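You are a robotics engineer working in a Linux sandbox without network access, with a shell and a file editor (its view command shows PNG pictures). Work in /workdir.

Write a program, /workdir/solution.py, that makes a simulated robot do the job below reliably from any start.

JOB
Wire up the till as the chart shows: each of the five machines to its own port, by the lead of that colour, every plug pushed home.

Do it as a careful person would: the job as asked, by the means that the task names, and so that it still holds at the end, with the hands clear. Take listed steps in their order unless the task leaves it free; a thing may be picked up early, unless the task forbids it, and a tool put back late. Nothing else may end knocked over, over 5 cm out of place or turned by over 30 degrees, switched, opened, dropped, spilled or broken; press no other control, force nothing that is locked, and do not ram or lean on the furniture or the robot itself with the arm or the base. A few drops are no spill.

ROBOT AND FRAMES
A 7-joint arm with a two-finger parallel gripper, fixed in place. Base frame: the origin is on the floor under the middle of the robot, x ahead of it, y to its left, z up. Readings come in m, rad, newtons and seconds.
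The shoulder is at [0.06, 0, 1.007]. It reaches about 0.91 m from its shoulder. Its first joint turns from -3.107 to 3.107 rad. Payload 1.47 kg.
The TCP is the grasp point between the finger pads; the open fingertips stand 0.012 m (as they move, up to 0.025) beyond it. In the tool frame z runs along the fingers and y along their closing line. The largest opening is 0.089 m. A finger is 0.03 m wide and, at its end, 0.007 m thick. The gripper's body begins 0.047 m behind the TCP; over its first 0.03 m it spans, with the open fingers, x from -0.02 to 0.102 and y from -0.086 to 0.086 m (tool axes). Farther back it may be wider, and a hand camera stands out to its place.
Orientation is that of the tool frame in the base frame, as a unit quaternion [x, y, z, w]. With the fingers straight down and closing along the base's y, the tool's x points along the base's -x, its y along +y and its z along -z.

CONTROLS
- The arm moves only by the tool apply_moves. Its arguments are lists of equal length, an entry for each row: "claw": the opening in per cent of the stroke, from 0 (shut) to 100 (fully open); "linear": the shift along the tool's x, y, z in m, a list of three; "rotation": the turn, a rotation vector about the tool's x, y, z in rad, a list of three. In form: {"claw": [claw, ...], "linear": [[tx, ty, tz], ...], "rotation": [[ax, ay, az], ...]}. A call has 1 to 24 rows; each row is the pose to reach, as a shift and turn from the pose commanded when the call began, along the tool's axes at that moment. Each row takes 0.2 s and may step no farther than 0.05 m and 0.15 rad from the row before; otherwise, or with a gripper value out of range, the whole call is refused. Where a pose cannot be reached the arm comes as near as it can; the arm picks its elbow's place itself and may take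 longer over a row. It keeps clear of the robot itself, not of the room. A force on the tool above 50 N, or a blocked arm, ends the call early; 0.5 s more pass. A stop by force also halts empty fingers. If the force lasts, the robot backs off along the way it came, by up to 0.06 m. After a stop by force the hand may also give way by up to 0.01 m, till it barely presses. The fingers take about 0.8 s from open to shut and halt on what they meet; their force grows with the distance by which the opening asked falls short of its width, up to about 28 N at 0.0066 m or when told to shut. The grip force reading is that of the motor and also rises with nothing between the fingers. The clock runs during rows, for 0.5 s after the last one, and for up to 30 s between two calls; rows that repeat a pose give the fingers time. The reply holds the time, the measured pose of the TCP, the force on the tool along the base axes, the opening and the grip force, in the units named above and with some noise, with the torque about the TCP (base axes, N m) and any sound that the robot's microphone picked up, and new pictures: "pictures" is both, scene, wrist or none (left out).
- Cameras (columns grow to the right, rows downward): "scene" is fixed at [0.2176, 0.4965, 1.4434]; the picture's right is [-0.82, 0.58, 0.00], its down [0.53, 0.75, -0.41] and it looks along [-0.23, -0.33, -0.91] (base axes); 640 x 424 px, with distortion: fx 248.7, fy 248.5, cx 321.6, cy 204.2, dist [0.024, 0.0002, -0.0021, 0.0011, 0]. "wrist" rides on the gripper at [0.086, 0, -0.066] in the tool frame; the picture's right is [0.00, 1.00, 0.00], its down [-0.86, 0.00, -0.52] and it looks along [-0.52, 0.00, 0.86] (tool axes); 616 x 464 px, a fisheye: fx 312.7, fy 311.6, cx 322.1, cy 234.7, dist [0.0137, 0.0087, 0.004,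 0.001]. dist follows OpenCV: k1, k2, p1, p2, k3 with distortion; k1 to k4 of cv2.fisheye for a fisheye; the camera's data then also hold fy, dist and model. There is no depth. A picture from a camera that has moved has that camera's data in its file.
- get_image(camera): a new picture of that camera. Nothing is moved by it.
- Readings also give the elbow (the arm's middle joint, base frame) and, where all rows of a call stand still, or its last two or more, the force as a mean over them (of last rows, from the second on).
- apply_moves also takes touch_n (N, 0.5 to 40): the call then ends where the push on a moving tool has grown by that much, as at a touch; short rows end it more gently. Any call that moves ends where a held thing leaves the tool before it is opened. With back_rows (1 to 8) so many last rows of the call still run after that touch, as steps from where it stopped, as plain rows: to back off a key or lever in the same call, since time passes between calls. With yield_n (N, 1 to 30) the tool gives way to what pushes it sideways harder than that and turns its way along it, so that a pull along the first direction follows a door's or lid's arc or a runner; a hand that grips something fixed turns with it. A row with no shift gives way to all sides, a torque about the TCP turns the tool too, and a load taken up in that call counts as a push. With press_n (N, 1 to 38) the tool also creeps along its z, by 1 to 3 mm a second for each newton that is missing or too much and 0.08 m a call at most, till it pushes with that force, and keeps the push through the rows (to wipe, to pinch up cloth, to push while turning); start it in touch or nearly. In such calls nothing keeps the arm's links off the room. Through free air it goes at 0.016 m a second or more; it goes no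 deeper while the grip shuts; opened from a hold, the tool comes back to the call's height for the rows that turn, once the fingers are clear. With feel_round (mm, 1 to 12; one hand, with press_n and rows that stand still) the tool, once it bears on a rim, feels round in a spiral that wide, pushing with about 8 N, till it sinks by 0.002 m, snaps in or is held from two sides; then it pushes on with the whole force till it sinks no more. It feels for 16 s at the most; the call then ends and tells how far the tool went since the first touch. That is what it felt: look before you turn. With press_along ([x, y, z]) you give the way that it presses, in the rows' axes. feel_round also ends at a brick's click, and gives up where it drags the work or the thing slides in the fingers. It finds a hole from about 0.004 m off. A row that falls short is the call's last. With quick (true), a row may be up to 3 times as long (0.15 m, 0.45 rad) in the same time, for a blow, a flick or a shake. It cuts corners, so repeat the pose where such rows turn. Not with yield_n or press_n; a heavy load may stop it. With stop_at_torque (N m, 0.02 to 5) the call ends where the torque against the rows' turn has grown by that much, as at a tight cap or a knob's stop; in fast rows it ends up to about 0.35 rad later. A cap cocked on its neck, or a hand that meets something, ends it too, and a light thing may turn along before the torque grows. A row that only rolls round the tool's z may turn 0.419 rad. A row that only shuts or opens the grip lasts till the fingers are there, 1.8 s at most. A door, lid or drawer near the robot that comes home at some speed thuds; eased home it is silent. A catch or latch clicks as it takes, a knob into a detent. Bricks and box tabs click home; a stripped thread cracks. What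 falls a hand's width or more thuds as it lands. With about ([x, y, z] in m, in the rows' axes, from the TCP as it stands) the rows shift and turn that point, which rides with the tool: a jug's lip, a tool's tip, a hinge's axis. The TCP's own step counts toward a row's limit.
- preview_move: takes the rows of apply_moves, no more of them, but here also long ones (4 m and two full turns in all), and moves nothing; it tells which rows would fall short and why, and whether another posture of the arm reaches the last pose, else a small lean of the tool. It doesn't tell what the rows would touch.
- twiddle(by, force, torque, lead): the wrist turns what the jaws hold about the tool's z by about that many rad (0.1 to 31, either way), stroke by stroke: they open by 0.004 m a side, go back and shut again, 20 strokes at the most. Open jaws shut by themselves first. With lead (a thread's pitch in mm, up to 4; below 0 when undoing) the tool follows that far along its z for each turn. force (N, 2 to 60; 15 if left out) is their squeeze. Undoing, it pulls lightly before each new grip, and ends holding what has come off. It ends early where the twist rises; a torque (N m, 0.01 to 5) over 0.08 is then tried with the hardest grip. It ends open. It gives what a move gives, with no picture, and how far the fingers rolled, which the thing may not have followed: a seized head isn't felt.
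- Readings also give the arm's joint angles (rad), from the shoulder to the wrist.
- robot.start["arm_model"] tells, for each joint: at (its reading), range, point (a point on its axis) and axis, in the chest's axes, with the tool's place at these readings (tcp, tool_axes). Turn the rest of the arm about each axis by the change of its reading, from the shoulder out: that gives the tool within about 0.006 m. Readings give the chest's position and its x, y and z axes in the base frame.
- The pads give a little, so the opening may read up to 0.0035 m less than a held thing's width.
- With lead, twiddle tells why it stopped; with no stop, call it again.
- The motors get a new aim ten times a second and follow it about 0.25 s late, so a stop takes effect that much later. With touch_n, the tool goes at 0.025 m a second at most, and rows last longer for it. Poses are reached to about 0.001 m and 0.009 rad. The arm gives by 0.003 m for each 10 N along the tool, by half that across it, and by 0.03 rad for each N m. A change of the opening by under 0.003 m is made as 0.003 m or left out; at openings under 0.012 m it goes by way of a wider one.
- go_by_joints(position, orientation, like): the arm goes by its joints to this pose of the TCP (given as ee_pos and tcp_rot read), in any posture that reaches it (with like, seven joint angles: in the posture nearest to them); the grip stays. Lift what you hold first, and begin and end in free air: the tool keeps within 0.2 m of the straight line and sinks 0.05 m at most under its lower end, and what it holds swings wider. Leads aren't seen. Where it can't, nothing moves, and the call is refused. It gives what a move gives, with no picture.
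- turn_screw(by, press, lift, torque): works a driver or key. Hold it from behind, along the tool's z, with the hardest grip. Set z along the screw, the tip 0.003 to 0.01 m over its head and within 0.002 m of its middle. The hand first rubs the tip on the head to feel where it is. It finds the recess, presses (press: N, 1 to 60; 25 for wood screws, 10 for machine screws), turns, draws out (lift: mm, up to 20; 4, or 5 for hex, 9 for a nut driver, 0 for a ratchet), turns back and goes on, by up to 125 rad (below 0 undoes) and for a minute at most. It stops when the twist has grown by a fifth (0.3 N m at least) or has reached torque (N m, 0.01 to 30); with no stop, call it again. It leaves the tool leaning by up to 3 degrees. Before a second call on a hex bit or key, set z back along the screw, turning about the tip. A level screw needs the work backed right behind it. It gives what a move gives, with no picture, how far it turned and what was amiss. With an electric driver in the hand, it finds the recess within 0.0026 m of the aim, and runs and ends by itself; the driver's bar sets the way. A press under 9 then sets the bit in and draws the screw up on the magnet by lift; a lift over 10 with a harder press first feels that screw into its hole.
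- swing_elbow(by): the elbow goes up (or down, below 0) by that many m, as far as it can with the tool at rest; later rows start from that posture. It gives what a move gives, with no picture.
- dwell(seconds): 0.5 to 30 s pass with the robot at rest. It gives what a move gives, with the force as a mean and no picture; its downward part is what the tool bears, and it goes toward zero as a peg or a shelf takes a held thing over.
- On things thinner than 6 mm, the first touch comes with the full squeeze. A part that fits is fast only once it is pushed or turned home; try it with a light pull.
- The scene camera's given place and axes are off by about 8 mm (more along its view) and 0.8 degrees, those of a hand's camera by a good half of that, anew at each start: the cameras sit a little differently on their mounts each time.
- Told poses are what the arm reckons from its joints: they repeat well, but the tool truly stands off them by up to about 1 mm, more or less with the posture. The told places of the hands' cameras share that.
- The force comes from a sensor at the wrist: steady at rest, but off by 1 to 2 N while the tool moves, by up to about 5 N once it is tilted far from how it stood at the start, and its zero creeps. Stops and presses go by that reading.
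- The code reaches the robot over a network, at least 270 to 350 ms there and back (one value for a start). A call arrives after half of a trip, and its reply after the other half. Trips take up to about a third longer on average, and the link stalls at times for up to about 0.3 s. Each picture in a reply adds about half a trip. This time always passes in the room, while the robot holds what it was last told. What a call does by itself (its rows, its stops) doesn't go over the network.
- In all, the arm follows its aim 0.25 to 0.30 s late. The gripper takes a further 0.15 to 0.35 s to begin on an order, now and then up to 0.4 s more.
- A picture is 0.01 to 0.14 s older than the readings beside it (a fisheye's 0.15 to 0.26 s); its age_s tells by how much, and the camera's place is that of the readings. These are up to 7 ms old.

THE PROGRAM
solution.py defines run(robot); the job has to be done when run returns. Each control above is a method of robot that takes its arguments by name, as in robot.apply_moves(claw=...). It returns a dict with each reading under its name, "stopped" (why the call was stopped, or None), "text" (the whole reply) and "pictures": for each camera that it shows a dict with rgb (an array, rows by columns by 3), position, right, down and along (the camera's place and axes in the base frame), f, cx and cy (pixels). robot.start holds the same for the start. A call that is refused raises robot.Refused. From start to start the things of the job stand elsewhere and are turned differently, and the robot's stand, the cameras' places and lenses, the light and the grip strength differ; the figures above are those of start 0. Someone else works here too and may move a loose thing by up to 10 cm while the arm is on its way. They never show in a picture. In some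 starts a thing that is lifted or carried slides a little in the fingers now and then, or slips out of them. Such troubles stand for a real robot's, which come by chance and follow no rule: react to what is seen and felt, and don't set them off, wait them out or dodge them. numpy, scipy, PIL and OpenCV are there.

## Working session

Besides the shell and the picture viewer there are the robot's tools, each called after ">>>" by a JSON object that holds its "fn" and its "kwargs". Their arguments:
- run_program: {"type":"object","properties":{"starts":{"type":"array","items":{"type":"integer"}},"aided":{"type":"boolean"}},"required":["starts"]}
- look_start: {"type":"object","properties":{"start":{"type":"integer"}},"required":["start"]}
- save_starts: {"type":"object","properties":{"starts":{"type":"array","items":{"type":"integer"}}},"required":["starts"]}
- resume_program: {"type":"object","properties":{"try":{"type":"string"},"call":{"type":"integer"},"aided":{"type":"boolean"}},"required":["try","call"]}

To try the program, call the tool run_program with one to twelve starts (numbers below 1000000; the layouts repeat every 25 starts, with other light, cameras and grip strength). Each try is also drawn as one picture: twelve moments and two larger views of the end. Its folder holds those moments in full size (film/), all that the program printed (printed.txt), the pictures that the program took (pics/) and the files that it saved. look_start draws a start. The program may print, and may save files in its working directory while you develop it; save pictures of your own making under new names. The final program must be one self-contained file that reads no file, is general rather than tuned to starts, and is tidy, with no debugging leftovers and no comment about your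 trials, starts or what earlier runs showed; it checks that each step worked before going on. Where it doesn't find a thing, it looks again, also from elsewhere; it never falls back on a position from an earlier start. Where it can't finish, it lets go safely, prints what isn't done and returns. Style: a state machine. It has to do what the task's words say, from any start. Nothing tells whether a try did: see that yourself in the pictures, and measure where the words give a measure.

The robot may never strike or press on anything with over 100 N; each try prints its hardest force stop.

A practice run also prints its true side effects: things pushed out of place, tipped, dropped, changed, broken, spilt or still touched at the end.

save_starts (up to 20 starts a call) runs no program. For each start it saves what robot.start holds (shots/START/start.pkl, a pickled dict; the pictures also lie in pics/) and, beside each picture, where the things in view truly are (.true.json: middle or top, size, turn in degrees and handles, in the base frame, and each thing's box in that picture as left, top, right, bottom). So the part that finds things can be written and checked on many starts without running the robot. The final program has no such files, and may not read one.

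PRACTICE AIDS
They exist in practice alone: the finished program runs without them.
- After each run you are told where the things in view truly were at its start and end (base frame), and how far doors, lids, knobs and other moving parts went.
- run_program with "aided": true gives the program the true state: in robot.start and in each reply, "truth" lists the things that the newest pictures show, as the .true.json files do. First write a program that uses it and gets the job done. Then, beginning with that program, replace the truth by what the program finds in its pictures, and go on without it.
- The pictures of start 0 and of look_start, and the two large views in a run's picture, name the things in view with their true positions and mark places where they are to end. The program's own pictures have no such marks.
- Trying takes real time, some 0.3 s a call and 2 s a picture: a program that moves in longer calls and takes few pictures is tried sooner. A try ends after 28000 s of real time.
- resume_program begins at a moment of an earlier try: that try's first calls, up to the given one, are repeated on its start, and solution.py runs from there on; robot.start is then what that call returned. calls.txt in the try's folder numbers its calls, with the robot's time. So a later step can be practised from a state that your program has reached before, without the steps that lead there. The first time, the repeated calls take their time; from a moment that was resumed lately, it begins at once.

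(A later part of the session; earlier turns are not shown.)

```bash
cd /workdir && sed -n 1,420p job.py
```

```text
# ---------------------------------------------------------------- the job

LOOKOUT = np.array([0.0, 0.22, 0.30, 2.6, -0.1, 0.0])
CALIBRATION_POSES = np.array([(0.2, 0.11, 0.15, 2.4, -0.3, 0.0), (-0.2, 0.11, 0.15, 2.0, -0.3, 0.0), (0.18, 0.16, 0.14, 0.0, 0.5, -0.3),
                              (0.05, 0.11, 0.14, -2.0, -0.3, 0.0), (-0.1, 0.11, 0.18, -2.0, 0.3, 0.3)])
SURVEY_POSES = [pose_placing(CAMERA, np.array([s, 0.07, 0.31]), 0.0, 0.18) for s in (0.19, -0.19)]
CLOSE_POSES = [pose_placing(CAMERA, np.array([s, 0.055, 0.22]), 0.0, 0.25) for s in (0.25, 0.0, -0.25)]
CARRY_HEIGHT = 0.064
LOW_GRIP, HIGH_GRIP = 0.0012, 0.0042    # the fingertips over the table; the high grip clears a cable that lies there
MOST_LEAN = 0.55
# Where the plug is offered to its socket, in turn.
OFFERS = 0.001 * np.array([(0, 0, 1), (0, 0, -1.5), (0, 0, 3.5), (2.5, 0, 1), (-2.5, 0, 1), (0, 0, -4), (0, 0, 6)])
# Pushes: newtons, how much higher the hand strains and how much farther it leans. A tilted plug goes home once it is straight.
LIGHT_PUSH, FIRM_PUSH, HARD_PUSH = (10, 0.0, 0.0), (18, 0.001, 0.01), (28, 0.0, 0.04)
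NOSE_RAISING, NOSE_LOWERING = [(20, 0.0, 0.1), (22, -0.002, 0.19)], [(20, 0.006, -0.03), (22, 0.011, -0.04)]
HOME_GAP = 0.003
TRIES_IN_A_ROW, MOST_TRIES = 7, 28
Pinch = namedtuple("Pinch", "pose opening behind")


def held_point(lean):
    """Where a plug's middle is to lie in the leaning hand: the fingers hold it low and leave its front free."""
    R = tool_axes(0.0, lean, 0.0)
    toe, heel = R @ [FINGER_WIDTH / 2, 0, FINGER_TIP], R @ [-FINGER_WIDTH / 2, 0, FINGER_TIP]
    return R.T @ [0.0, toe[1] + 0.010, heel[2] + PLUG_HEIGHT / 2 - LOW_GRIP]


def at_height(place, height):
    return np.r_[place[:2], height]


class Job:
    """The state machine: each state is a method that gives the next state."""

    def __init__(self, robot):
        self.robot, self.arm = robot, Arm(robot)
        self.tries = Counter()
        self.port_views = []      # the views to which the row is fitted
        self.scene = None         # the latest survey
        self.filled = set()       # the ports that a plug may be in
        self.snapped = set()      # those in which it was heard to snap
        self.port = None          # the port in hand
        self.plug = None          # the loose plug that is meant for it
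        self.table = None         # the map round that plug
        self.lean = None          # how far the hand leans to hold that plug
        self.held = None          # where that plug's middle lies in the hand
        self.steps = []           # what has been done about the port in hand
        self.checked = False      # whether all plugs have had their last push

    def attempt(self, what, most):
        self.tries[what] += 1
        return self.tries[what] <= most

    @property
    def lead(self):
        return LEADS[self.port.colour]

    @property
    def anchor(self):
        """Where the lead leaves the port of its other end."""
        return port_place(partner(self.port)) + OUT * 0.05

    @property
    def opening(self):
        return self.lead.width + 0.010

    def holds(self, width):
        return self.arm.claw == 0 and -0.002 < self.arm.reply["grip_width"] - width < 0.0012

    def holds_plug(self):
        return self.holds(self.lead.width)

    def last_steps(self, *steps):
        return tuple(self.steps[-len(steps):]) == steps

    def pose_holding(self, place, yaw, roll=0.0):
        return pose_placing(self.held, place, yaw, self.lean, roll)

    def pose_in_air(self, place, yaw):
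        return self.pose_holding(at_height(place, CARRY_HEIGHT), yaw)

    def pose_in_port(self, gap):
        return self.pose_holding(port_place(self.port) + OUT * (PLUG_LENGTH / 2 + gap), 0.0)

    def plug_is_crowded(self):
        return self.table.crowded(self.plug.colour, self.plug.place, self.plug.yaw, 0.044, self.lead.width)

    def pick_pose(self, lean, grip=LOW_GRIP):
        plug = self.plug
        pose = pose_placing(held_point(lean), plug.place, self.arm.unwound(plug.yaw, plug.place), lean + plug.pitch)
        return raised(pose, 0.0, grip)

    def distance_wanted(self):
        """How far from the machines the plug has to lie for the hand to take it, wherever that is along the row."""
        points = hand_points(self.pick_pose(self.port.lean), self.opening)
        return self.plug.place[1] - points[points[:, 2] < 0.14, 1].min() + 0.015

    # Getting the bearings.

    def find_row(self):
        """Looks for the coloured ports from high up: where the first picture shows them, then all round."""
        arm = self.arm
        first = spot_row(View(self.robot.start, BASE, arm.mount))
        around = [Row(0.6 * np.cos(yaw), 0.6 * np.sin(yaw), USUAL_TABLE_HEIGHT, yaw) for yaw in (0.8, 0.0, -0.8, -1.6, 1.6)]
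        for arm.row in [row for row in [first[0], *around] if row]:
            try:
                arm.jump(shifted(LOOKOUT, OUT * 0.02 * self.tries["fit"]))
            except self.robot.Refused:
                continue
            view = arm.look()
            view.place(BASE, arm.mount)
            arm.row, score = max(spot_row(view), first, key=lambda found: found[1])
            if score > 4.5:
                return self.fit_row
        return self.finish

    def fit_row(self):
        """Fits the row's place and the camera's mount to close views of the ports."""
        arm = self.arm
        for pose in CALIBRATION_POSES:
            arm.move(shifted(pose, OUT * 0.02 * self.tries["fit"]))
            self.port_views.append(arm.look())
        fit = calibrate(self.port_views, arm.row, arm.mount, 0.01, (0.02, 0.006, 0.003))
        if not fit:
            arm.move(shifted(arm.pose, UP * 0.12))
            return self.find_row if self.attempt("fit", 2) else self.finish
        arm.row, arm.mount = fit
        self.look_over_table()
        return self.feel_table

    def feel_table(self):
        """Touches a bare spot of the table to learn its height."""
        arm = self.arm
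        spot = self.scene.table.free_spot(np.array([0.1 * self.tries["feel"], 0.15]))
        pose = pose_placing(np.array([0, 0, FINGER_TIP]), spot, 0.0)
        arm.aim_fingers(0.0)
        arm.move(shifted(pose, UP * 0.1), shifted(pose, UP * 0.02))
        touched = not arm.move(shifted(pose, -UP * 0.005), step=0.002, touch_n=2)
        rise = arm.pose[2] - pose[2] + 0.0004
        arm.move(shifted(pose, UP * 0.1))
        if touched and abs(rise) < 0.0025:
            row = Row(*(arm.row.origin + UP * rise), arm.row.yaw)
            arm.row, arm.mount = calibrate(self.port_views, row, arm.mount, 1e-5, (0.003,)) or (row, arm.mount)
        elif self.attempt("feel", 2):
            self.look_over_table()
            return self.feel_table
        return self.survey

    # Deciding what to do next.

    def look_over_table(self):
        arm = self.arm
        near, far = sorted(SURVEY_POSES, key=lambda pose: abs(pose[0] - arm.pose[0]))
        arm.aim_fingers(STROKE)
        arm.move(near)
        first = arm.look()
        arm.jump(far)
        self.scene = Scene([first, arm.look()], self.filled)

    def survey(self):
        self.look_over_table()
        return self.choose

    def look_closer(self):
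        arm, views = self.arm, list(self.scene.views)
        for pose in sorted(CLOSE_POSES, key=lambda pose: abs(pose[0] - arm.pose[0])):
            arm.move(pose)
            views.append(arm.look())
        self.scene = Scene(views, self.filled)
        return self.choose

    def open_ports(self):
        return [port for port in PORTS if port not in self.snapped or self.scene.gaps.get(port, np.inf) > HOME_GAP]

    def count_empty(self, port):
        self.filled.discard(port)
        self.snapped.discard(port)

    def choose(self):
        """Finishes a lead that is begun, else takes the one nearest to the machines; the machine's end comes first."""
        scene, looked_closer = self.scene, len(self.scene.views) > len(SURVEY_POSES)

        def rank(port):
            out = np.mean([plug.place[1] for plug in scene.loose[port.colour]] or 1.0)
            return self.tries[port] // TRIES_IN_A_ROW, port != self.port, scene.free_ends(port.colour), out

        ports = [port for port in self.open_ports() if self.tries[port] < MOST_TRIES]
        waiting = [partner(port) for port in ports if port.machine != "till" and self.tries[port] < MOST_TRIES / 2]
        port = min((port for port in ports if port not in waiting), key=rank, default=None)
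        if not looked_closer and (not port or port in self.filled or len(scene.loose[port.colour]) < scene.free_ends(port.colour)):
            return self.look_closer
        if not port:
            return self.finish if self.checked else self.check
        self.tries[port] += 1
        self.checked = False
        if port != self.port:
            self.port, self.steps = port, []
        if port in self.filled:
            return self.regrip
        if not scene.loose[port.colour]:
            return self.put_off
        self.plug = max(scene.loose[port.colour], key=lambda plug: plug.place[0] * (port.s - partner(port).s))
        return self.inspect

    def put_off(self):
        """Leaves this port till the other leads have had their turn."""
        self.tries[self.port] += -self.tries[self.port] % TRIES_IN_A_ROW
        return self.survey

    def inspect(self):
        """Looks at the plug from close by."""
        arm, colour = self.arm, self.port.colour
        for _ in range(3):
            expected, above = self.plug, shifted(self.pick_pose(self.port.lean), UP * 0.1)
            above[1] = max(above[1], 0.10)
            arm.move(above)
            self.table = self.scene.map_of(arm.look())
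            plugs = [plug for plug in self.table.plugs(colour) if distance(plug.place, expected.place) < 0.12]
            if not plugs:
                return self.survey
            plug = self.plug = max(plugs, key=lambda plug: plug.score - 4 * distance(plug.place, expected.place))
            if distance(plug.place, expected.place) < 0.02 and abs(wrap(plug.yaw - expected.yaw)) < 0.4:
                break
        # A second view, from one side, shows whether the cable holds the plug tilted.
        aside = min((shifted(above, heading(plug.yaw + np.pi / 2) * side) for side in (0.11, -0.11)),
                    key=lambda pose: distance(pose, np.array([0.0, 0.2])) + 10 * max(0.10 - pose[1], 0.0))
        arm.move(aside)
        self.plug = fit_plug([self.table, self.scene.map_of(arm.look())], colour, plug.place, 4,
                             plug.yaw + np.arange(-0.12, 0.13, 0.03), np.arange(-0.48, 0.25, 0.06), (0.0, 0.003))
        self.table.fill_in(self.scene.table)
        return self.judge_room

    def judge_room(self):
        """Decides whether the hand can take the plug where it lies, or how to make room first."""
        plug, pinch = self.plug, self.pinch()
        leans = [lean for lean in np.arange(self.port.lean, MOST_LEAN + 0.01, 0.14)
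                 if clearance(self.pick_pose(lean), self.opening, self.scene.obstacles()) > 0.003]
        if not leans:
            can_rake = self.rake_pose() is not None and not self.last_steps("rake", "rake", "rake")
            if can_rake and (not pinch or pinch.behind > 0.07 or self.last_steps("tug", "tug")):
                return self.rake
            return self.tug if pinch else self.put_off
        self.lean = leans[0]
        # A high grip gets past a cable beside the plug, but in a hand that leans far it is too weak.
        beside_plug = any(0.01 < distance(plug.place, other.place) < 0.042 for plugs in self.scene.loose.values() for other in plugs)
        hemmed_in = self.plug_is_crowded() and (beside_plug or self.table.hidden(plug) or self.lean > 0.25)
        if pinch and (self.last_steps("fumble") or hemmed_in and not self.last_steps("tug", "tug")):
            return self.tug
        return self.put_off if self.last_steps("fumble", "fumble") else self.pick

    # Making room round a plug.

    def rake_pose(self):
        """A pose with the shut fingers between the cable and the machines, or None."""
        obstacles = self.scene.obstacles()
        for place, yaw in self.table.cable(self.plug)[3:14]:
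            side, edge = np.copysign(1.0, np.sin(yaw)), np.array([place[0], max(place[1] - 0.010, 0.017), 0.0015])
            for roll in np.arange(0.0, 0.8, 0.05) if place[1] - edge[1] > 0.003 and abs(np.sin(yaw)) > 0.6 else []:
                pose = pose_placing(np.array([0, -side * FINGER_THICKNESS, FINGER_TIP]), edge, side * np.pi / 2, 0.0, -side * roll)
                way = [shifted(pose, -tool_axes(*pose[3:])[:, 2] * back) for back in (0.0, 0.03)]
                if min(clearance(step, 0.0, obstacles) for step in way) > 0.002:
                    return pose
        return None

    def rake(self):
        """Sweeps the cable, and the plug with it, away from the machines."""
        arm, pose = self.arm, self.rake_pose()
        back = -tool_axes(*pose[3:])[:, 2]
        self.steps.append("rake")
        arm.aim_fingers(0.0)
        arm.move(shifted(pose, back * 0.1 + OUT * 0.02), shifted(pose, back * 0.03))
        arm.move(pose, step=0.004, touch_n=3)
        arm.move(shifted(arm.pose, OUT * (max(self.distance_wanted() - self.plug.place[1], 0.02) + 0.012)), step=0.005, touch_n=4)
        arm.move(shifted(arm.pose, UP * 0.12))
        return self.survey

    def pinch(self):
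        """Where the fingers have room to take the lead, as near to the plug as may be; or None."""
        plug, lead, obstacles = self.plug, self.lead, self.scene.obstacles()
        spots = [(place, yaw, 0.003, PLUG_LENGTH / 2 + n * CABLE_STEP) for n, (place, yaw) in enumerate(self.table.cable(plug)[3:], 4)]
        if not self.last_steps("fumble") and not self.table.hidden(plug):
            nose = (PLUG_LENGTH + FINGER_WIDTH) / 2 + 0.002
            spots.insert(6, (plug.place + heading(plug.yaw) * nose, plug.yaw, lead.socket[0] - 0.002, -nose))
            spots.insert(0, (plug.place, plug.yaw, lead.width, 0.0))
        for place, yaw, width, behind in spots:
            margin = 0.016 + 0.012 * (self.tries["miss"] % 3) if behind > 0 else 0.004
            if behind < lead.length - 0.15 and not self.table.crowded(plug.colour, place, yaw, FINGER_WIDTH + margin, width):
                pose = pose_placing(np.array([0, 0, FINGER_TIP]), at_height(place, 0.0006), self.arm.unwound(yaw, place))
                if clearance(pose, width + 0.010, obstacles) > 0.003:
                    return Pinch(pose, width + 0.010, behind)
        return None

    def tug(self):
        """Pinches the lead and moves the plug to where it has room. Drawing the cable back first frees a covered plug."""
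        arm, plug, (pose, opening, behind) = self.arm, self.plug, self.pinch()
        draw = -heading(pose[3]) * 0.04 * (behind > 0)
        self.steps.append("tug")

        def leaves_slack(shift):
            spans = [distance(pose[:3] + move, self.anchor) for move in (shift, 0.0)]
            return partner(self.port) not in self.scene.gaps or spans[0] <= max(spans[1], self.lead.length - behind - 0.10)

        spot = self.table.free_spot(plug.place + draw, plug.colour, leaves_slack(GRID - plug.place) & (GRID[..., 1] > self.distance_wanted()))
        draw = draw * leaves_slack(draw)
        arm.aim_fingers(opening)
        arm.move(shifted(pose, UP * 0.1), shifted(pose, UP * 0.025))
        arm.move(pose, step=0.004, touch_n=3)
        arm.set_fingers(0.0)
        if arm.reply["grip_width"] > 0.001:
            end = shifted(pose, at_height(spot - plug.place, 0.0))
            way = [shifted(pose, draw + UP * 0.003), shifted(pose, draw + UP * 0.025), shifted(end, UP * 0.025)]
            arm.move(*[step for step in way if clearance(step, opening, self.scene.obstacles()) > 0.002] or [pose], touch_n=4)
            arm.move(shifted(arm.pose, -UP * (arm.pose[2] - pose[2] - 0.002)), step=0.004, touch_n=3)
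        else:
            self.tries["miss"] += 1
        arm.set_fingers(opening)
        arm.move(shifted(arm.pose, UP * 0.1))
        return self.survey

    # Taking a plug to its port.

    def pick(self):
        arm, pose = self.arm, self.pick_pose(self.lean, HIGH_GRIP if self.plug_is_crowded() else LOW_GRIP)
        arm.aim_fingers(self.opening)
        arm.move(shifted(pose, UP * 0.1), shifted(pose, UP * 0.025))
        arm.move(pose, step=0.004, touch_n=3)
        if arm.pose[2] < self.pick_pose(self.lean)[2] + 0.005 and distance(arm.pose, pose) < 0.003:
            arm.set_fingers(0.0)
            if self.holds_plug() or self.holds(PLUG_HEIGHT):
                p, R = arm.tool
                self.held = R.T @ (self.plug.place - p) * [1, 0, 1]
                self.steps.append("pick")
                return self.carry if self.holds_plug() else self.lay_down
            arm.set_fingers(self.opening)
        self.steps.append("fumble")
        arm.move(shifted(pose, UP * 0.1))
        return self.survey

    def carry(self):
        arm, port, place = self.arm, self.port, self.plug.place
        start, yaw = arm.pose, arm.pose[3]
        clear = OUT * max(0.065 - place[1], 0.0)
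        way = [shifted(start, clear + UP * 0.015), self.pose_in_air(place + clear, yaw)]
        others = [plug.place for plug in self.scene.loose[port.colour] if distance(plug.place, place) > 0.12]
        if others and port.machine != "till":
            # Drawing the lead out first leaves its other end lying before its port, not behind other leads.
            span = np.sqrt(self.lead.length ** 2 - (CARRY_HEIGHT - PLUG_HEIGHT / 2) ** 2 - (0.22 - max(others[0][1], 0.12)) ** 2)
            place = np.array([np.clip(partner(port).s + np.copysign(span, port.s), -0.44, 0.40), 0.22, 0.0])
            yaw = arm.unwound(yaw_of(place - others[0]), place)
            way.append(self.pose_in_air(place, yaw))
        before = shifted(self.pose_in_port(self.lead.nose + 0.008), OFFERS[0])
        way += [self.pose_in_air(np.array([(place[0] + port.s) / 2, max(0.1, place[1] / 2 + 0.02)]), 0.3 * yaw),
                shifted(before, UP * (CARRY_HEIGHT - PORT_HEIGHT))]
        if arm.move(*way, touch_n=6) and arm.move(before, step=0.004, touch_n=5) and self.holds_plug():
            return self.find_socket
        return self.lay_down

    def push(self, *pushes):
        """Makes these pushes in turn till the plug snaps in, and tells whether it did."""
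        last_rise = last_tilt = 0.0
        for newtons, rise, tilt in pushes:
            goal = shifted(tilted(self.arm.pose, port_place(self.port), tilt - last_tilt), UP * (rise - last_rise))
            last_rise, last_tilt = rise, tilt
            if self.holds_plug() and self.arm.push(newtons, goal):
                self.snapped.add(self.port)
                return True
        return False

    def find_socket(self):
        """Offers the plug to the socket till it slides in under a light push."""
        arm = self.arm
        self.filled.add(self.port)
        for offer in OFFERS:
            arm.move(shifted(self.pose_in_port(self.lead.nose + 0.005), offer), step=0.004, touch_n=12)
            arm.move(shifted(self.pose_in_port(0.0), offer), step=0.002, touch_n=3)
            if not self.holds_plug():
                break
            mouth = arm.pose
            if self.push(LIGHT_PUSH):
                return self.let_go
            if mouth[1] - arm.pose[1] > 0.0015:
                return self.push_home
            arm.move(shifted(arm.pose, OUT * 0.012), step=0.004, touch_n=12)
        return self.draw_out

    def push_home(self):
        """Pushes harder till the plug snaps in. One that went in with the hand high is likely to point down."""
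        high = self.arm.pose[2] > self.pose_in_port(0.0)[2] + 0.0003
        rocking = NOSE_RAISING + NOSE_LOWERING if high else NOSE_LOWERING + NOSE_RAISING
        return self.let_go if self.push(FIRM_PUSH, *rocking, HARD_PUSH) else self.draw_out

    def grip_in_port(self):
        """Takes hold of the plug that sits in the port, and tells whether that worked."""
        arm = self.arm
        self.lean, self.held = self.port.lean, held_point(self.port.lean)
        pose = self.pose_in_port(max(self.scene.gaps.get(self.port, 0.0), 0.0))
        arm.aim_fingers(self.lead.width + 0.008)
        arm.move(shifted(pose, UP * 0.08 + OUT * 0.05), shifted(pose, UP * 0.025))
        if arm.move(pose, step=0.004, touch_n=3):
            arm.set_fingers(0.0)
            if arm.reply["grip_width"] < SLEEVE_WIDTH:
                self.count_empty(self.port)
        return self.holds_plug()

    def regrip(self):
        """Pushes again at a plug that stands out of its port."""
        return self.push_home if self.grip_in_port() else self.let_go

    def draw_out(self):
        """Takes a plug that didn't snap out of its port, to begin afresh."""
        for _ in range(3):
            if self.arm.pose[1] < self.pose_in_port(self.lead.nose + 0.006)[1]:
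                self.arm.move(shifted(self.arm.pose, OUT * 0.02), step=0.004)
        if self.holds_plug():
            self.count_empty(self.port)
        return self.lay_down

    def let_go(self):
```

```bash
cd /workdir && sed -n 418,480p job.py && cat dev.py && cat pr.sh cl.sh
```

```text
        return self.lay_down

    def let_go(self):
        arm = self.arm
        arm.set_fingers(self.lead.width + 0.008)
        arm.move(shifted(arm.pose, UP * 0.018 + OUT * 0.015), shifted(arm.pose, UP * 0.06 + OUT * 0.04))
        return self.survey

    def lay_down(self):
        """Lays a held plug on a free spot, with its lead drawn out behind it. One that lay on its side is rolled over."""
        arm, rolls = self.arm, []
        if self.holds(PLUG_HEIGHT) and not self.holds_plug():
            self.tries["roll"] += 1
            rolls = [0.9, -0.9] if self.tries["roll"] % 2 else [-0.9, 0.9]
        if arm.reply["grip_width"] > 0.001:
            here, slack = arm.pose, self.lead.length - distance(GRID, self.anchor)
            yaws = arm.unwound(yaw_of(GRID - self.anchor), GRID)
            spot = self.scene.table.free_spot(here, self.port.colour, (slack > 0.09) & (slack < 0.16) & (abs(yaws - here[3]) < 2.2))
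            yaw = yaws[tuple(cell_of(spot))]
            poses = [raised(self.pose_holding(at_height(spot, PLUG_HEIGHT / 2), yaw, roll), self.opening, 0.002) for roll in rolls + [0.0]]
            pose = next((pose for pose in poses if clearance(pose, self.opening, self.scene.obstacles()) > 0.005), poses[-1])
            if arm.move(self.pose_in_air(here[:3] + OUT * 0.02, here[3]), self.pose_in_air(spot, yaw), touch_n=6):
                arm.move(shifted(pose, UP * 0.03))
            arm.move(shifted(arm.pose, UP * (pose[2] - arm.pose[2])), step=0.004, touch_n=3)
        arm.set_fingers(self.opening)
        arm.move(shifted(arm.pose, -tool_axes(*arm.pose[3:])[:, 2] * 0.03 + UP * 0.01), shifted(arm.pose, UP * 0.09 + OUT * 0.02))
        return self.survey

    # Ending.

    def check(self):
        """Gives every plug one more push, since a pull at its cable may have drawn it out by less than the pictures show."""
        for self.port in [port for port in PORTS if port not in self.open_ports()]:
            if self.grip_in_port():
                self.push(FIRM_PUSH)
            self.let_go()
        self.checked = True
        return self.survey

    def recover(self):
        """Goes on after a call that the robot refused."""
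        if not self.scene or not self.attempt("refusal", 8):
            return self.finish
        return self.lay_down if self.port and self.holds_plug() else self.survey

    def finish(self):
        if self.port and self.holds_plug():
            self.arm.set_fingers(self.opening)
        for port in self.open_ports():
            print(f"Not done: the {port.colour} lead is not home in the {port.machine}.")
        if not self.open_ports():
            print("All five machines are wired to the till.")


def run(robot):
    job = Job(robot)
    state = job.find_row
    while state:
        try:
            state = state()
        except robot.Refused:
            state = job.recover


# ======== development hooks ========
import pickle,time,traceback,sys
LOG=[]; ARM=[]; OUTF=open('log.txt','w'); SUMMARY=[]
def say(*a): print(*a,file=OUTF,flush=True)
def _swivel(r):
    q=r['joint angles']; return 'q3 %.1f q4 %.1f q7 %.1f'%(q[2],q[3],q[6])
class Spy:
    def __init__(s,robot): s.r=robot; s.n=0; s.start=robot.start; s.Refused=robot.Refused; s.last=robot.start
    def __getattr__(s,name):
        def call(**kw):
            f=sys._getframe(1); tags=[]
            while f and len(tags)<3:
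                if f.f_code.co_name not in ('move','send','run','run0','look','call','wrapped'): tags.append(f.f_code.co_name)
                f=f.f_back
                if f and f.f_code.co_name in('run0','run'): break
            try: o=getattr(s.r,name)(**kw)
            except Exception as e: say('REFUSED',name,e); SUMMARY.append('REFUSED'); raise
            s.n+=1; s.last=m={**s.last,**o} if name=='get_image' else o
            arm=ARM[0]; old=arm.reply; arm.reply=m
            opts=' '.join(f'{k}={v}' for k,v in kw.items() if k in('touch_n','press_n','feel_round'))
            if o.get('pictures'):
                LOG.append(dict(m,call=s.n,tag='/'.join(tags),row=np.r_[arm.row.origin,arm.row.yaw],mount=arm.mount,pictures={k:dict(v,rgb=cv2.imencode('.png',v['rgb'])[1]) for k,v in o['pictures'].items()})); say('#%d pic%d %s'%(s.n,len(LOG)-1,'/'.join(tags)))
                if 'truth' in m and JOB[0].scene: say('   TRUE',' '.join('%s(%d,%d,%d,%d%s)'%(c[:3],*(p*1000).round(),np.degrees(y),'' if abs(t['tilt']-90)<4 else ' t%d'%t['tilt']) for c,p,y,t in true_plugs(m,arm.row) if p[1]>0.0175 or p[2]<0.03))
            if name!='get_image':
                po=arm.pose
                say('#%d %s t%.0f'%(s.n,'/'.join(tags),m['time_s']),(po[:3]*1000).round(1).tolist(),po[3:].round(2).tolist(),'F',arm.force.round(1).tolist(),'w%.1f'%(m['grip_width']*1000),_swivel(m),opts,('STOP '+o['stopped'].replace('the force on the tool changed by as much as was asked','touch').split('; the commanded')[0][:90]) if o.get('stopped') else '',('rel %s'%((po-JOB[0].pose_in_port(0))[:3]*1000).round(1).tolist()) if {'push','find_socket','push_home'}&set(tags) else '')
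                for l in o['text'].split('\n'):
                    if l.split(':')[0] not in ('time_s','ee_pos','tcp_rot','force','mean force','moment','grip_width','grasp_force','joint angles','elbow','chest position','chest axes',"joints allow a turn about the tool's z of",'truth','stopped') and not l.startswith(('stopped in row','taken')): say('      ',l[:200])
            arm.reply=old
            return o
        return call
Arm.force=property(lambda self:self.row.axes.T @ self.reply.get("mean force", self.reply["force"]))
JOB=[]; INJECT=False; RNG=np.random.default_rng()
_init=Job.__init__
def _init2(self,robot): _init(self,robot); ARM[:]=[self.arm]; JOB[:]=[self]
Job.__init__=_init2
def _fmt(p): return '%s(%d,%d,%d|%.2f%s)'%(p.colour[:3],*(p.place[:2]*1000).round(),np.degrees(p.yaw),p.score,' h%.0f t%.0f'%(p.place[2]*1000,90+np.degrees(p.pitch)) if p.place[2]>0.0061 else '')
def _wrap(name):
    fn=getattr(Job,name)
    def wrapped(self):
        if name=='choose':
            say('   SEEN',' '.join(_fmt(p) for c in LEADS for p in self.scene.loose[c]),'GAPS',' '.join('%s/%s:%.1f'%(p.machine[:4],p.colour[:3],g*1000) for p,g in self.scene.gaps.items()),'row',self.arm.row.origin.round(4),self.arm.mount.round(4) if not self.filled else '')
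        elif name!='survey':
            say('=====',name,(self.port.machine,self.port.colour) if self.port else '',_fmt(self.plug) if self.plug else '')
            if name=='inspect' and (not SUMMARY or getattr(self,'_lp',None)!=self.port): SUMMARY.append('| %s/%s'%(self.port.machine[:4],self.port.colour[:3])); self._lp=self.port
            if name=='find_socket' and 'truth' in self.arm.reply:
                r=self.robot.get_image(camera='wrist'); T=[t for t in true_plugs(r,self.arm.row) if t[0]==self.port.colour and abs(t[1][0]-self.port.s)<0.02 and t[1][2]>0.025]; p,R=self.arm.tool
                for t in T: say('   INHAND err',((t[1]-p-R@self.held)*1000).round(1).tolist(),'tilt',t[3]['tilt'],'yaw %.0f'%np.degrees(t[2]))
            if name not in('inspect','carry','find_socket','push_home','let_go','find_row','fit_row','feel_table'): SUMMARY.append(name)
        if INJECT and name=='pick' and self.steps.count('pick')==0:
            self._inj=RNG.choice(5,p=[.2,.22,.33,.125,.125]); self.plug=self.plug._replace(pitch=self.plug.pitch+[0,.13,-.13,0,0][self._inj])
        elif name=='pick': self._inj=0
        if INJECT and name=='carry': self.held=self.held+self.arm.tool[1].T@UP*[0,0,0,.002,-.002][self._inj]
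        return fn(self)
    setattr(Job,name,wrapped)
for _n in 'find_row fit_row feel_table survey choose look_closer check inspect put_off draw_out rake tug pick carry find_socket push_home regrip let_go lay_down recover finish'.split():
    if hasattr(Job,_n): _wrap(_n)
def true_plugs(reply,row):
    out=[]
    for t in reply.get('truth',[]):
        if t['name'].endswith(' plug'):
            out.append((t['name'][:-5],row.from_base(np.array(t['centre']),np.eye(3))[0],wrap(np.radians(t['yaw']+90)-row.yaw),t))
    return out
run0=run
def run(robot):
    spy=Spy(robot)
    try: run0(spy)
    except Exception: traceback.print_exc(file=sys.stdout); traceback.print_exc(file=OUTF)
    finally:
        pickle.dump(dict(log=LOG,mount=ARM[0].mount,row=np.r_[ARM[0].row.origin,ARM[0].row.yaw]),open('log.pkl','wb'))
        print(' '.join(SUMMARY),'t=%d'%spy.last['time_s']); OUTF.flush()
#!/bin/bash
cat /workdir/runs/$(printf %03d $1)_start$2/log.txt
#!/bin/bash
# compact log: cl.sh RUN START
./pr.sh $1 $2 | grep -v 'look_over_table' | awk '/^   TRUE/{if($0==last)next; last=$0} {print}' | sed -E 's/ row \[.*//; s/ q3 [-0-9.]+ q4 [-0-9.]+ q7 [-0-9.]+//; s/stopped in row/r/; s/it sank and bears again, or is held from two sides/sank/; s/, /,/g; s/-0\.0([],])/0\1/g' | grep -v -e 'the tool went' -e 'stops so far'
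```

```bash
cd /workdir && cat geo.py
```

```text
"""Wires up the till: plugs each lead into its machine and into the till's port of the same colour.

Places are given in the frame of the machine row: s runs along it to the left, d out from its face
towards the robot, h up from the table. A pose is (s, d, h, yaw, lean, roll); yaw 0 faces the machines.
"""
from collections import Counter, namedtuple
from itertools import product

import cv2
import numpy as np
from scipy.optimize import least_squares
from scipy.spatial.transform import Rotation

UP = np.array([0.0, 0.0, 1.0])
OUT = np.array([0.0, 1.0, 0.0])

# The equipment. A port's shade is that of its machine's face; its lean lets the hand clear the machine.
Port = namedtuple("Port", "machine colour s shade lean")
PORTS = [Port("scanner", "red", 0.315, 0.15, 0.55), Port("printer", "blue", 0.190, 0.6, 0.38),
         Port("till", "red", 0.086, 0.15, 0.2), Port("till", "blue", 0.043, 0.15, 0.12),
         Port("till", "yellow", 0.0, 0.15, 0.12), Port("till", "green", -0.043, 0.15, 0.12),
         Port("till", "black", -0.086, 0.15, 0.12), Port("card reader", "yellow", -0.165, 0.2, 0.12),
         Port("display", "green", -0.2525, 0.15, 0.42), Port("battery", "black", -0.348, 0.45, 0.3)]
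Lead = namedtuple("Lead", "length width nose socket paint")
LEADS = {"red": Lead(0.424, 0.018, 0.009, (0.0135, 0.006), (0.7, 0.12, 0.1)),
         "blue": Lead(0.346, 0.016, 0.013, (0.013, 0.009), (0.12, 0.25, 0.7)),
         "yellow": Lead(0.360, 0.018, 0.009, (0.0135, 0.006), (0.75, 0.62, 0.08)),
         "green": Lead(0.405, 0.021, 0.009, (0.0155, 0.006), (0.1, 0.5, 0.22)),
         "black": Lead(0.457, 0.012, 0.010, (0.005, 0.005), (0.12, 0.12, 0.12))}
PORT_HEIGHT = 0.038
PLUG_LENGTH, PLUG_HEIGHT, SLEEVE_WIDTH = 0.030, 0.012, 0.008
USUAL_TABLE_HEIGHT = 0.74
# Boxes round the machines and their rail: least and greatest s, d and h.
MACHINES = [(0.28, 0.35, -0.12, 0.0, 0.0, 0.08), (0.285, 0.345, -0.10, -0.027, 0.0, 0.138),
            (0.13, 0.25, -0.16, 0.0, 0.0, 0.112), (0.135, 0.245, -0.16, -0.012, 0.0, 0.12),
            (-0.11, 0.11, -0.16, 0.0, 0.0, 0.076), (-0.2, -0.13, -0.16, 0.0, 0.0, 0.066),
            (-0.287, -0.218, -0.1, 0.0, 0.0, 0.066), (-0.305, -0.2, -0.1, -0.055, 0.0, 0.225),
            (-0.39, -0.307, -0.16, 0.0, 0.0, 0.116), (-0.41, 0.38, -0.17, 0.003, 0.0, 0.007)]

# The hand.
STROKE = 0.089
FINGER_TIP, FINGER_WIDTH, FINGER_THICKNESS = 0.025, 0.030, 0.007
CAMERA = np.array([0.086, 0.0, -0.066])
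FINGERS_DOWN = np.array([[0.0, -1.0, 0.0], [-1.0, 0.0, 0.0], [0.0, 0.0, -1.0]])


# ---------------------------------------------------------------- geometry

def rot(vector):
    return Rotation.from_rotvec(vector).as_matrix()


def rotvec(matrix):
    return Rotation.from_matrix(matrix).as_rotvec()


def wrap(angle):
    return (angle + np.pi) % (2 * np.pi) - np.pi


def heading(yaw):
    return np.array([np.sin(yaw), -np.cos(yaw), 0.0])


def yaw_of(vector):
    return np.arctan2(vector[..., 0], -vector[..., 1])


def tool_axes(yaw, lean, roll):
    """The camera's side of the hand looks along yaw; lean tips the fingers that way, roll to the left of it."""
    return Rotation.from_euler("ZYX", [yaw, -roll, -lean]).as_matrix() @ FINGERS_DOWN


def pose_placing(point, place, yaw, lean=0.0, roll=0.0):
    """The pose that brings a point of the hand (tool frame) to a place."""
    return np.r_[place - tool_axes(yaw, lean, roll) @ point, yaw, lean, roll]


def shifted(pose, shift):
    return np.r_[pose[:3] + shift, pose[3:]]


def tilted(pose, pivot, angle):
    """The pose, leaning farther by an angle about a place."""
    return pose_placing(tool_axes(*pose[3:]).T @ (pivot - pose[:3]), pivot, pose[3], pose[4] + angle, pose[5])


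def distance(a, b):
    return np.linalg.norm(a[..., :2] - b[..., :2], axis=-1)


def port_place(port):
    return np.array([port.s, 0.0, PORT_HEIGHT])


def partner(port):
    return next(other for other in PORTS if other.colour == port.colour and other != port)


def seated_box(port):
    """The box round a plug in this port."""
    half = LEADS[port.colour].width / 2
    return port.s - half, port.s + half, 0.0, PLUG_LENGTH + 0.005, PORT_HEIGHT - PLUG_HEIGHT / 2, PORT_HEIGHT + PLUG_HEIGHT / 2


class Row:
    """Where the machine row stands in the base frame."""

    def __init__(self, x, y, z, yaw):
        self.origin, self.yaw = np.array([x, y, z]), yaw
        self.axes = rot(UP * (yaw + np.pi / 2))

    def to_base(self, p, R):
        return self.origin + self.axes @ p, self.axes @ R

    def from_base(self, p, R):
        return self.axes.T @ (p - self.origin), self.axes.T @ R


BASE = Row(0.0, 0.0, USUAL_TABLE_HEIGHT, -np.pi / 2)


def hand_parts(opening):
    """The hand as convex parts, each a list of corners in the tool frame."""
    def prism(x0, x1, outline):
        return np.array([(x, y, z) for x in (x0, x1) for y, z in outline])

    parts = [prism(-0.027, 0.027, [(-0.053, -0.047), (0.053, -0.047), (-0.053, -0.08), (0.053, -0.08)]),
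             prism(-0.038, 0.038, [(-0.053, -0.09), (0.053, -0.09), (-0.055, -0.19), (0.055, -0.19)]),
             prism(-0.061, -0.03, [(-0.02, -0.08), (0.02, -0.08), (-0.02, -0.12), (0.02, -0.12)]),
             prism(0.07, 0.103, [(-0.017, -0.047), (0.017, -0.047), (-0.017, -0.095), (0.017, -0.095)])]
    rise = 0.013 * (opening / STROKE) ** 3
    finger = [(0.015, [(0, FINGER_TIP), (0.007, FINGER_TIP), (0, 0.008), (0.007, 0.008)]),
              (0.016, [(0, 0.008), (0.013, 0.008), (0, -0.03), (0.018, -0.02)]),
              (0.012, [(0.018, -0.02), (0.052, -0.04), (0.052, -0.056), (0.0, -0.05)])]
    for side in (1, -1):
        for x, outline in finger:
            parts.append(prism(-x, x, [(side * (opening / 2 + y), z - rise) for y, z in outline]))
    return parts


def hand_points(pose, opening):
    """Points all over the hand."""
    shares = np.linspace(0, 1, 7)[:, None, None]
    i, j = np.triu_indices(8, 1)
    points = np.concatenate([(part[i] * shares + part[j] * (1 - shares)).reshape(-1, 3) for part in hand_parts(opening)])
    return pose[:3] + points @ tool_axes(*pose[3:]).T


def clearance(pose, opening, boxes):
    """How far the hand keeps from these boxes."""
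    points, boxes = hand_points(pose, opening)[:, None], np.array(boxes)
    return np.maximum(boxes[:, 0::2] - points, points - boxes[:, 1::2]).max(2).min()


def raised(pose, opening, height):
    """The pose, raised where need be so that the hand keeps this high over the table."""
    return shifted(pose, UP * max(height - hand_points(pose, opening)[:, 2].min(), 0.0))


# ---------------------------------------------------------------- finding the row

class View:
    """A picture of the wrist camera. mount is the camera's shift and turn from its told place."""

    def __init__(self, reply, row, mount):
        picture = reply["pictures"]["wrist"]
        self.rgb, self.opening = picture["rgb"], reply["grip_width"]
        axes = np.stack([picture["right"], picture["down"], picture["along"]], 1)
        self.told = np.array(picture["position"]), Rotation.from_matrix(axes).as_matrix()
        self.told_tool = np.array(reply["ee_pos"]), Rotation.from_quat(reply["tcp_rot"]).as_matrix()
        self.f, self.c = np.array([picture["f"], picture["fy"]]), np.array([picture["cx"], picture["cy"]])
        self.k = np.array(picture["dist"])
        self.place(row, mount)

    def place(self, row, mount):
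        p, R = self.told
        self.p, self.R = row.from_base(p + R @ mount[:3], R @ rot(mount[3:]))
        self.tool = row.from_base(*self.told_tool)

    def stretch(self, angle):
        a, k = angle * angle, self.k
        return 1 + a * (k[0] + a * (k[1] + a * (k[2] + a * k[3])))

    def project(self, points):
        local = (points - self.p) @ self.R
        radius = np.maximum(np.hypot(local[..., 0], local[..., 1]), 1e-9)
        angle = np.arctan2(radius, local[..., 2])
        return local[..., :2] * (angle * self.stretch(angle) / radius)[..., None] * self.f + self.c

    def ray(self, pixel):
        offset = (pixel - self.c) / self.f
        angle = radius = max(np.linalg.norm(offset), 1e-9)
        for _ in range(8):
            angle = radius / self.stretch(angle)
        return self.R @ np.r_[offset * np.sin(angle) / radius, np.cos(angle)]

    def sample(self, image, points, interpolation=cv2.INTER_LINEAR):
        pixels = self.project(points).astype(np.float32)
        return cv2.remap(image, pixels[..., 0], pixels[..., 1], interpolation)


def coloured_spots(view):
    """Yields the colour and place of each small coloured patch, supposing it to lie at the ports' height."""
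    h, s, v = np.moveaxis(cv2.cvtColor(view.rgb, cv2.COLOR_RGB2HSV).astype(int), -1, 0)
    masks = {"red": (s > 100) & ((h < 9) | (h > 168)), "yellow": (s > 110) & (h > 17) & (h < 36),
             "green": (s > 95) & (h > 50) & (h < 87), "blue": (s > 115) & (h > 101) & (h < 122)}
    for colour, mask in masks.items():
        mask = cv2.morphologyEx((mask & (v > 35)).astype(np.uint8), cv2.MORPH_CLOSE, np.ones((3, 3), np.uint8))
        _, _, stats, centres = cv2.connectedComponentsWithStats(mask)
        for stat, centre in zip(stats[1:], centres[1:]):
            ray = view.ray(centre)
            if stat[4] >= 6 and ray[2] < -0.3:
                depth = (PORT_HEIGHT - view.p[2]) / ray[2]
                if max(stat[2:4]) * depth / view.f[0] < 0.05:
                    yield colour, (view.p + ray * depth)[:2]


def spot_row(view):
    """The row whose ports best fit the coloured spots in a view placed in the base's axes, and about how many fit."""
    found = list(coloured_spots(view))
    best, best_score = None, 0.0
    if not found:
        return best, best_score
    spots, along = np.array([place for _, place in found]), np.array([port.s for port in PORTS])
    alike = np.array([[colour == port.colour for port in PORTS] for colour, _ in found])
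    pairs = np.argwhere(alike)
    for i, a in pairs:
        for j, b in pairs:
            span, line = along[a] - along[b], spots[i] - spots[j]
            if span < 0.08 or abs(np.hypot(*line) - span) > 0.006 + 0.04 * span:
                continue
            left = line / np.hypot(*line)
            origin = (spots[i] + spots[j] - left * (along[a] + along[b])) / 2
            miss = np.linalg.norm(spots[:, None] - (origin + along[:, None] * left), axis=2)
            score = np.exp(-0.5 * (np.where(alike, miss, 1.0).min(0) / 0.008) ** 2).sum()
            if score > best_score and 0.3 < origin @ [left[1], -left[0]] < 0.9:
                best, best_score = Row(*origin, USUAL_TABLE_HEIGHT, np.arctan2(-left[0], left[1])), score
    return best, best_score


def match_port(view, port, search):
    """The pixel where a port shows, within search (m) of where it is expected, or None."""
    cell, lead, guess = 0.00025, LEADS[port.colour], port_place(port)
    depth, pixel = np.linalg.norm(guess - view.p), view.project(guess)
    if (pixel < 20).any() or (pixel > np.array(view.rgb.shape[1::-1]) - 20).any() or view.p[1] < 0.33 * depth:
        return None
    n = int(search / cell)
    S, H = np.meshgrid(np.arange(-72 - n, 73 + n) * cell, np.arange(-54 - n, 55 + n) * cell)
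    pattern = np.full((109, 145, 3), port.shade, np.float32)
    for (w, h), paint in (((0.029, 0.023), (0.7,) * 3), ((0.0266, 0.0206), lead.paint), (lead.socket, (0.08,) * 3)):
        cover = np.clip(0.5 - np.maximum(abs(S) - w / 2, abs(H) - h / 2) / cell, 0, 1)[n:-n, n:-n, None]
        pattern += (cover * (paint - pattern)).astype(np.float32)
    pattern = cv2.GaussianBlur(pattern, (0, 0), max(1.0, 0.9 * depth / view.f[0] / cell))
    patch = view.sample(view.rgb, guess + np.stack([S, 0 * S, H], -1), cv2.INTER_CUBIC).astype(np.float32) / 255
    score = cv2.matchTemplate(*(a - cv2.GaussianBlur(a, (0, 0), 10) for a in (patch, pattern)), cv2.TM_CCOEFF_NORMED)
    r, c = np.unravel_index(score.argmax(), score.shape)
    if score[r, c] < 0.7 or not (0 < r < 2 * n and 0 < c < 2 * n):
        return None
    ds, dh = (0.5 * (a - b) / (a - 2 * top + b) for a, top, b in (score[r, c - 1:c + 2], score[r - 1:r + 2, c]))
    return view.project(guess + cell * np.array([c - n + ds, 0, r - n + dh]))


def calibrate(views, row, mount, height_doubt, searches):
    """Fits the row's place and the camera's mount to the ports seen. Gives None where too few of them fit."""
    x, height = np.r_[mount, row.origin, row.yaw], row.origin[2]

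    def misfit(x):
        for view in views:
            view.place(Row(*x[6:]), x[:6])
        errors = [view.project(port_place(port)) - pixel for view, port, pixel in seen]
        return np.concatenate(errors + [x[:3] / 0.01, x[3:6] / 0.02, [(x[8] - height) / height_doubt]])

    for search in searches:
        seen = []
        misfit(x)
        sightings = [(view, port, match_port(view, port, search)) for view in views for port in PORTS]
        seen = [sighting for sighting in sightings if sighting[2] is not None]
        if len(seen) < 10:
            return None
        x = least_squares(misfit, x, loss="soft_l1", f_scale=0.5, x_scale=0.001).x
    if np.median(abs(misfit(x))) > 0.6 or len({port for _, port, _ in seen}) < 7:
        return None
    return Row(*x[6:]), x[:6]
```

```bash
cd /workdir && cat see.py
```

```text
# ---------------------------------------------------------------- finding plugs and cables

CELL, CABLE_STEP = 0.001, 0.006
CORNER = np.array([-0.52, -0.03])
GRID = np.stack(np.meshgrid(CORNER[0] + CELL * np.arange(1000), CORNER[1] + CELL * np.arange(380), [0.0], indexing="ij"), -1)[:, :, 0]
TABLE, UNSEEN = "table", "unseen"
CODES = {name: code for code, name in enumerate([UNSEEN, TABLE, *LEADS])}
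# Each paint's direction in log(red / green) and log(blue / green), counted from the table's colour, and its least strength.
HUES = {"red": ((0.995, 0.1), 0.27), "blue": ((-0.7, 0.715), 0.45), "yellow": ((0.05, -1.0), 0.27), "green": ((-0.96, -0.29), 0.25)}
Plug = namedtuple("Plug", "colour place yaw pitch score")


def cell_of(place):
    return np.clip(np.rint((place[..., :2] - CORNER) / CELL).astype(int), 0, np.array(GRID.shape[:2]) - 1)


def disc(radius):
    return cv2.getStructuringElement(cv2.MORPH_ELLIPSE, (2 * radius + 1,) * 2)


def unhidden(view):
    """The part of the picture that the hand leaves free."""
    free = np.zeros(view.rgb.shape[:2], np.uint8)
    cv2.circle(free, np.rint(view.c).astype(int).tolist(), int(1.05 * view.f[0]), 1, -1)
    p, R = view.tool
    for part in hand_parts(view.opening)[4:]:
        cv2.fillConvexPoly(free, cv2.convexHull(np.rint(view.project(p + part @ R.T)).astype(np.int32)), 0)
    free[-20:] = 0
    return cv2.erode(free, disc(4), borderValue=0)


class Map:
    """What a view shows at a level above the table, cell by cell: a lead's colour, the table, or nothing."""

    def __init__(self, view, level=PLUG_HEIGHT / 2):
        self.eye, self.level = view.p, level
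        points = GRID + level * UP
        s, d = GRID[..., 0], GRID[..., 1]
        seen = (view.sample(unhidden(view), points, cv2.INTER_NEAREST) > 0) & (d > 0.005)
        seen &= np.linalg.norm(points - view.p, axis=2) < 1.9 * (view.p[2] - level)
        light = np.log(cv2.GaussianBlur(view.sample(view.rgb, points).astype(np.float32), (0, 0), 0.6) + 8)
        light -= np.median(light[seen & (abs(s) < 0.4) & (d < 0.28)], axis=0)
        tint = light[..., (0, 2)] - light[..., 1:2]
        bright = light.mean(2)
        self.codes = np.full(seen.shape, CODES[TABLE], np.uint8)
        for colour, (hue, least) in HUES.items():
            self.codes[tint @ hue > np.maximum(least, 0.88 * np.linalg.norm(tint, axis=2))] = CODES[colour]
        plain = self.codes == CODES[TABLE]
        ground = np.where(seen & plain & (bright > -0.7), bright, 0.0)
        dark = cv2.medianBlur(np.clip(128 + 100 * ground, 0, 255).astype(np.uint8), 45) / 100 - 1.28 - bright
        black = (cv2.erode(plain.astype(np.uint8), disc(2)) > 0) & (dark > 0.15) & (dark + tint @ (-1.2, 1.8) > 0.62)
        self.codes[black | plain & (dark > 0.6) & (cv2.dilate(black.astype(np.uint8), disc(2)) > 0)] = CODES["black"]
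        bare = seen & (np.linalg.norm(tint, axis=2) < 0.08) & (bright > -0.6)
        _, parts, stats, _ = cv2.connectedComponentsWithStats(cv2.morphologyEx(bare.astype(np.uint8), cv2.MORPH_OPEN, disc(4)))
        top = np.isin(parts, np.unique(parts[(parts > 0) & (abs(s) < 0.39) & (d < 0.29)]))
        hull = cv2.convexHull(np.argwhere(top | (abs(s) < 0.39) & (d < 0.28))[:, ::-1].astype(np.int32))
        self.codes[~seen | (cv2.fillConvexPoly(np.zeros(seen.shape, np.uint8), hull, 1) == 0)] = CODES[UNSEEN]

    def patch(self, place, yaw, length, width):
        """The cells of a rectangle."""
        a, b = np.meshgrid(*(np.linspace(-size / 2, size / 2, round(size / CELL) + 1) for size in (length, width)))
        cells = cell_of(place + a[..., None] * heading(yaw) + b[..., None] * heading(yaw + np.pi / 2))
        return self.codes[cells[..., 0], cells[..., 1]]

    def shadow_of(self, points):
        """Where points above or below the level show on it."""
        return self.eye + (points - self.eye) * ((self.level - self.eye[2]) / (points[:, 2] - self.eye[2]))[:, None]

    def blot(self, box):
        """Marks what a box hides as unseen."""
        corners = np.array([(s, d, h) for s in box[0:2] for d in box[2:4] for h in box[4:6]])
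        outline = cv2.convexHull(cell_of(self.shadow_of(corners))[:, ::-1].astype(np.int32))
        cv2.fillConvexPoly(self.codes, outline, CODES[UNSEEN])
        cv2.polylines(self.codes, [outline], True, CODES[UNSEEN], 4)

    def fill_in(self, other):
        self.codes = np.where(self.codes == CODES[UNSEEN], other.codes, self.codes)

    def match(self, plug, reach):
        """How well a plug's outline fits the cells of its colour, for each shift by up to reach cells."""
        half, size, width = 40, 81, LEADS[plug.colour].width
        i, j = cell_of(plug.place)
        patch = np.pad(self.codes, half + reach)[i:i + size + 2 * reach, j:j + size + 2 * reach]
        axes = tool_axes(plug.yaw, plug.pitch, 0.0)

        def outline(back, front, across, high):
            corners = np.array([(a, b, c) for a in (back, front) for b in (-across / 2, across / 2) for c in (-high / 2, high / 2)])
            cells = (self.shadow_of(plug.place + corners @ axes.T) - plug.place)[:, 1::-1] / CELL + half
            fine = cv2.fillConvexPoly(np.zeros((4 * size, 4 * size), np.float32), cv2.convexHull(np.rint(4 * cells + 1.5).astype(np.int32)), 1.0)
            return cv2.resize(fine, (size, size), interpolation=cv2.INTER_AREA)

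        body = outline(-PLUG_LENGTH / 2, PLUG_LENGTH / 2, width, PLUG_HEIGHT - 0.002)
        tail = outline(-0.038, -0.019, 0.002, 0.002)
        rim = cv2.dilate(body, disc(4)) * (1 - body) * (1 - outline(-0.03, 0.0, 0.009, 0.006))
        weight = 0.85 * (body - rim) / (body.sum() + rim.sum()) + 0.15 * tail / tail.sum()
        evidence = (patch == CODES[plug.colour]).astype(np.float32) - (patch == CODES[TABLE])
        return cv2.matchTemplate(evidence, weight, cv2.TM_CCORR)

    def plugs(self, colour):
        """The plugs of a colour, supposing them to lie flat on the table."""
        mask = cv2.morphologyEx((self.codes == CODES[colour]).astype(np.uint8), cv2.MORPH_CLOSE, disc(2))
        _, _, stats, centres = cv2.connectedComponentsWithStats(cv2.morphologyEx(mask, cv2.MORPH_OPEN, disc(4)))
        found = []
        for stat, centre in zip(stats[1:], centres[1:]):
            if 100 < stat[4] < 1500:
                rough = fit_plug([self], colour, CORNER + centre[::-1] * CELL, 12, np.arange(-np.pi, np.pi, np.pi / 12))
                found.append(fit_plug([self], colour, rough.place, 3, rough.yaw + np.arange(-0.21, 0.22, 0.03)))
        return [plug for plug in found if plug.score > 0.45]

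    def cable(self, plug):
        """Points along the cable behind a plug, each with the yaw that leads back towards the plug."""
        own = cv2.blur((self.codes == CODES[plug.colour]).astype(np.float32), (3, 3))
        turns, ahead = np.linspace(-0.4, 0.4, 17), np.arange(1, 21)[:, None] * CELL
        place, yaw, points = plug.place - heading(plug.yaw) * PLUG_LENGTH / 2, plug.yaw, []
        while len(points) < 50:
            support = [own[tuple(cell_of(place - ahead * heading(yaw + turn)).T)].mean() - 0.1 * abs(turn) for turn in turns]
            if max(support) < 0.15 and len(points) > 4:
                break
            yaw += turns[np.argmax(support)]
            place = place - CABLE_STEP * heading(yaw)
            points.append((place, yaw))
        return points

    def crowded(self, colour, place, yaw, length, width):
        """Whether another lead shows where the fingers would stand round a thing of this length and width."""
        codes = self.patch(place, yaw, length, width + 0.026)
        return ((codes > CODES[TABLE]) & (codes != CODES[colour])).sum() > 20

    def hidden(self, plug):
        """Whether a part of a plug's top doesn't show."""
        codes = self.patch(plug.place, plug.yaw, PLUG_LENGTH - 0.006, LEADS[plug.colour].width - 0.004)
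        return (codes == CODES[plug.colour]).mean() < 0.96

    def free_spot(self, near, colour=TABLE, allowed=True):
        """A place with room round it, close to near. Only the given colour may lie there."""
        free = (self.codes == CODES[TABLE]) | (self.codes == CODES[colour])
        room = cv2.distanceTransform(cv2.morphologyEx(free.astype(np.uint8), cv2.MORPH_CLOSE, disc(1)), cv2.DIST_L2, 3) * CELL
        allowed = allowed & (abs(GRID[..., 0] + 0.02) < 0.38) & (abs(GRID[..., 1] - 0.165) < 0.08)
        merit = np.minimum(room, 0.038) - 0.12 * distance(GRID, near) - 1.0 * ~allowed
        return GRID[np.unravel_index(merit.argmax(), merit.shape)]

    def seat_gap(self, port):
        """How far the plug in a port stands out from home, or None if there is no plug. For a map at the ports' level."""
        i, j = cell_of(np.array([port.s, 0.0]))
        widths = (self.codes[i - 18:i + 19, j:j + 60] == CODES[port.colour]).sum(0)
        body = np.percentile(widths[17:28], 75)
        if body < 0.85 * LEADS[port.colour].width / CELL:
            return None
        # The plug's back is where the width drops to that of the cable's sleeve.
        wide = np.clip((widths[27:48] - SLEEVE_WIDTH / CELL) / (body - SLEEVE_WIDTH / CELL) * 2 - 0.5, 0, 1)
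        gap = (26.5 + np.minimum.accumulate(wide * (widths[27:48] < body + 6)).sum()) * CELL - PLUG_LENGTH
        return gap if gap < LEADS[port.colour].nose else None


def fit_plug(maps, colour, guess, reach, yaws, pitches=(0.0,), lifts=(0.0,)):
    """The plug near a guess that best fits the maps; in doubt it lies flat. Pitch raises its nose, lift all of it."""
    fits = []
    for yaw, pitch, lift in product(yaws, pitches, lifts):
        height = lift + (PLUG_HEIGHT * np.cos(pitch) + PLUG_LENGTH * abs(np.sin(pitch))) / 2
        plug = Plug(colour, GRID[tuple(cell_of(guess))] + UP * height, yaw, pitch, None)
        scores = np.mean([table.match(plug, reach) for table in maps], axis=0)
        shift = np.array(np.unravel_index(scores.argmax(), scores.shape)) - reach
        fits.append(plug._replace(place=plug.place + np.r_[shift * CELL, 0], score=scores.max()))
    return max(fits, key=lambda plug: plug.score - 0.025 * (plug.place[2] > PLUG_HEIGHT / 2 + 0.0001))


class Scene:
    """What some views show: the gap of each plug in a port, the loose plugs by colour, and a map of the table."""

    def __init__(self, views, ports):
        self.views, self.gaps = views, {}
        raised = [Map(view, PORT_HEIGHT) for view in views] if ports else []
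        for port in ports:
            near = sorted((m for m in raised if abs(m.eye[0] - port.s) < 0.21), key=lambda m: np.linalg.norm(m.eye - port_place(port)))
            gaps = [gap for gap in (m.seat_gap(port) for m in near) if gap is not None]
            if gaps:
                self.gaps[port] = gaps[0]
        maps = [self.map_of(view) for view in views]
        self.loose = {colour: self.best_plugs(maps, colour) for colour in LEADS}
        self.table = maps[0]
        self.table.codes = np.max([table.codes for table in maps], axis=0)

    def map_of(self, view):
        """A map of the table without the plugs that sit in ports."""
        table = Map(view)
        for port in self.gaps:
            table.blot(seated_box(port))
        return table

    def free_ends(self, colour):
        return sum(port.colour == colour and port not in self.gaps for port in PORTS)

    def best_plugs(self, maps, colour):
        if not self.free_ends(colour):
            return []
        sightings = [(plug.score - 0.5 * distance(plug.place, table.eye), plug) for table in maps for plug in table.plugs(colour)]
        plugs = []
        for _, plug in sorted(sightings, key=lambda sighting: -sighting[0]):
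            if all(distance(plug.place, other.place) > 0.025 for other in plugs):
                plugs.append(plug)
        return plugs[:self.free_ends(colour)]

    def obstacles(self):
        return MACHINES + [seated_box(port) for port in self.gaps]
```

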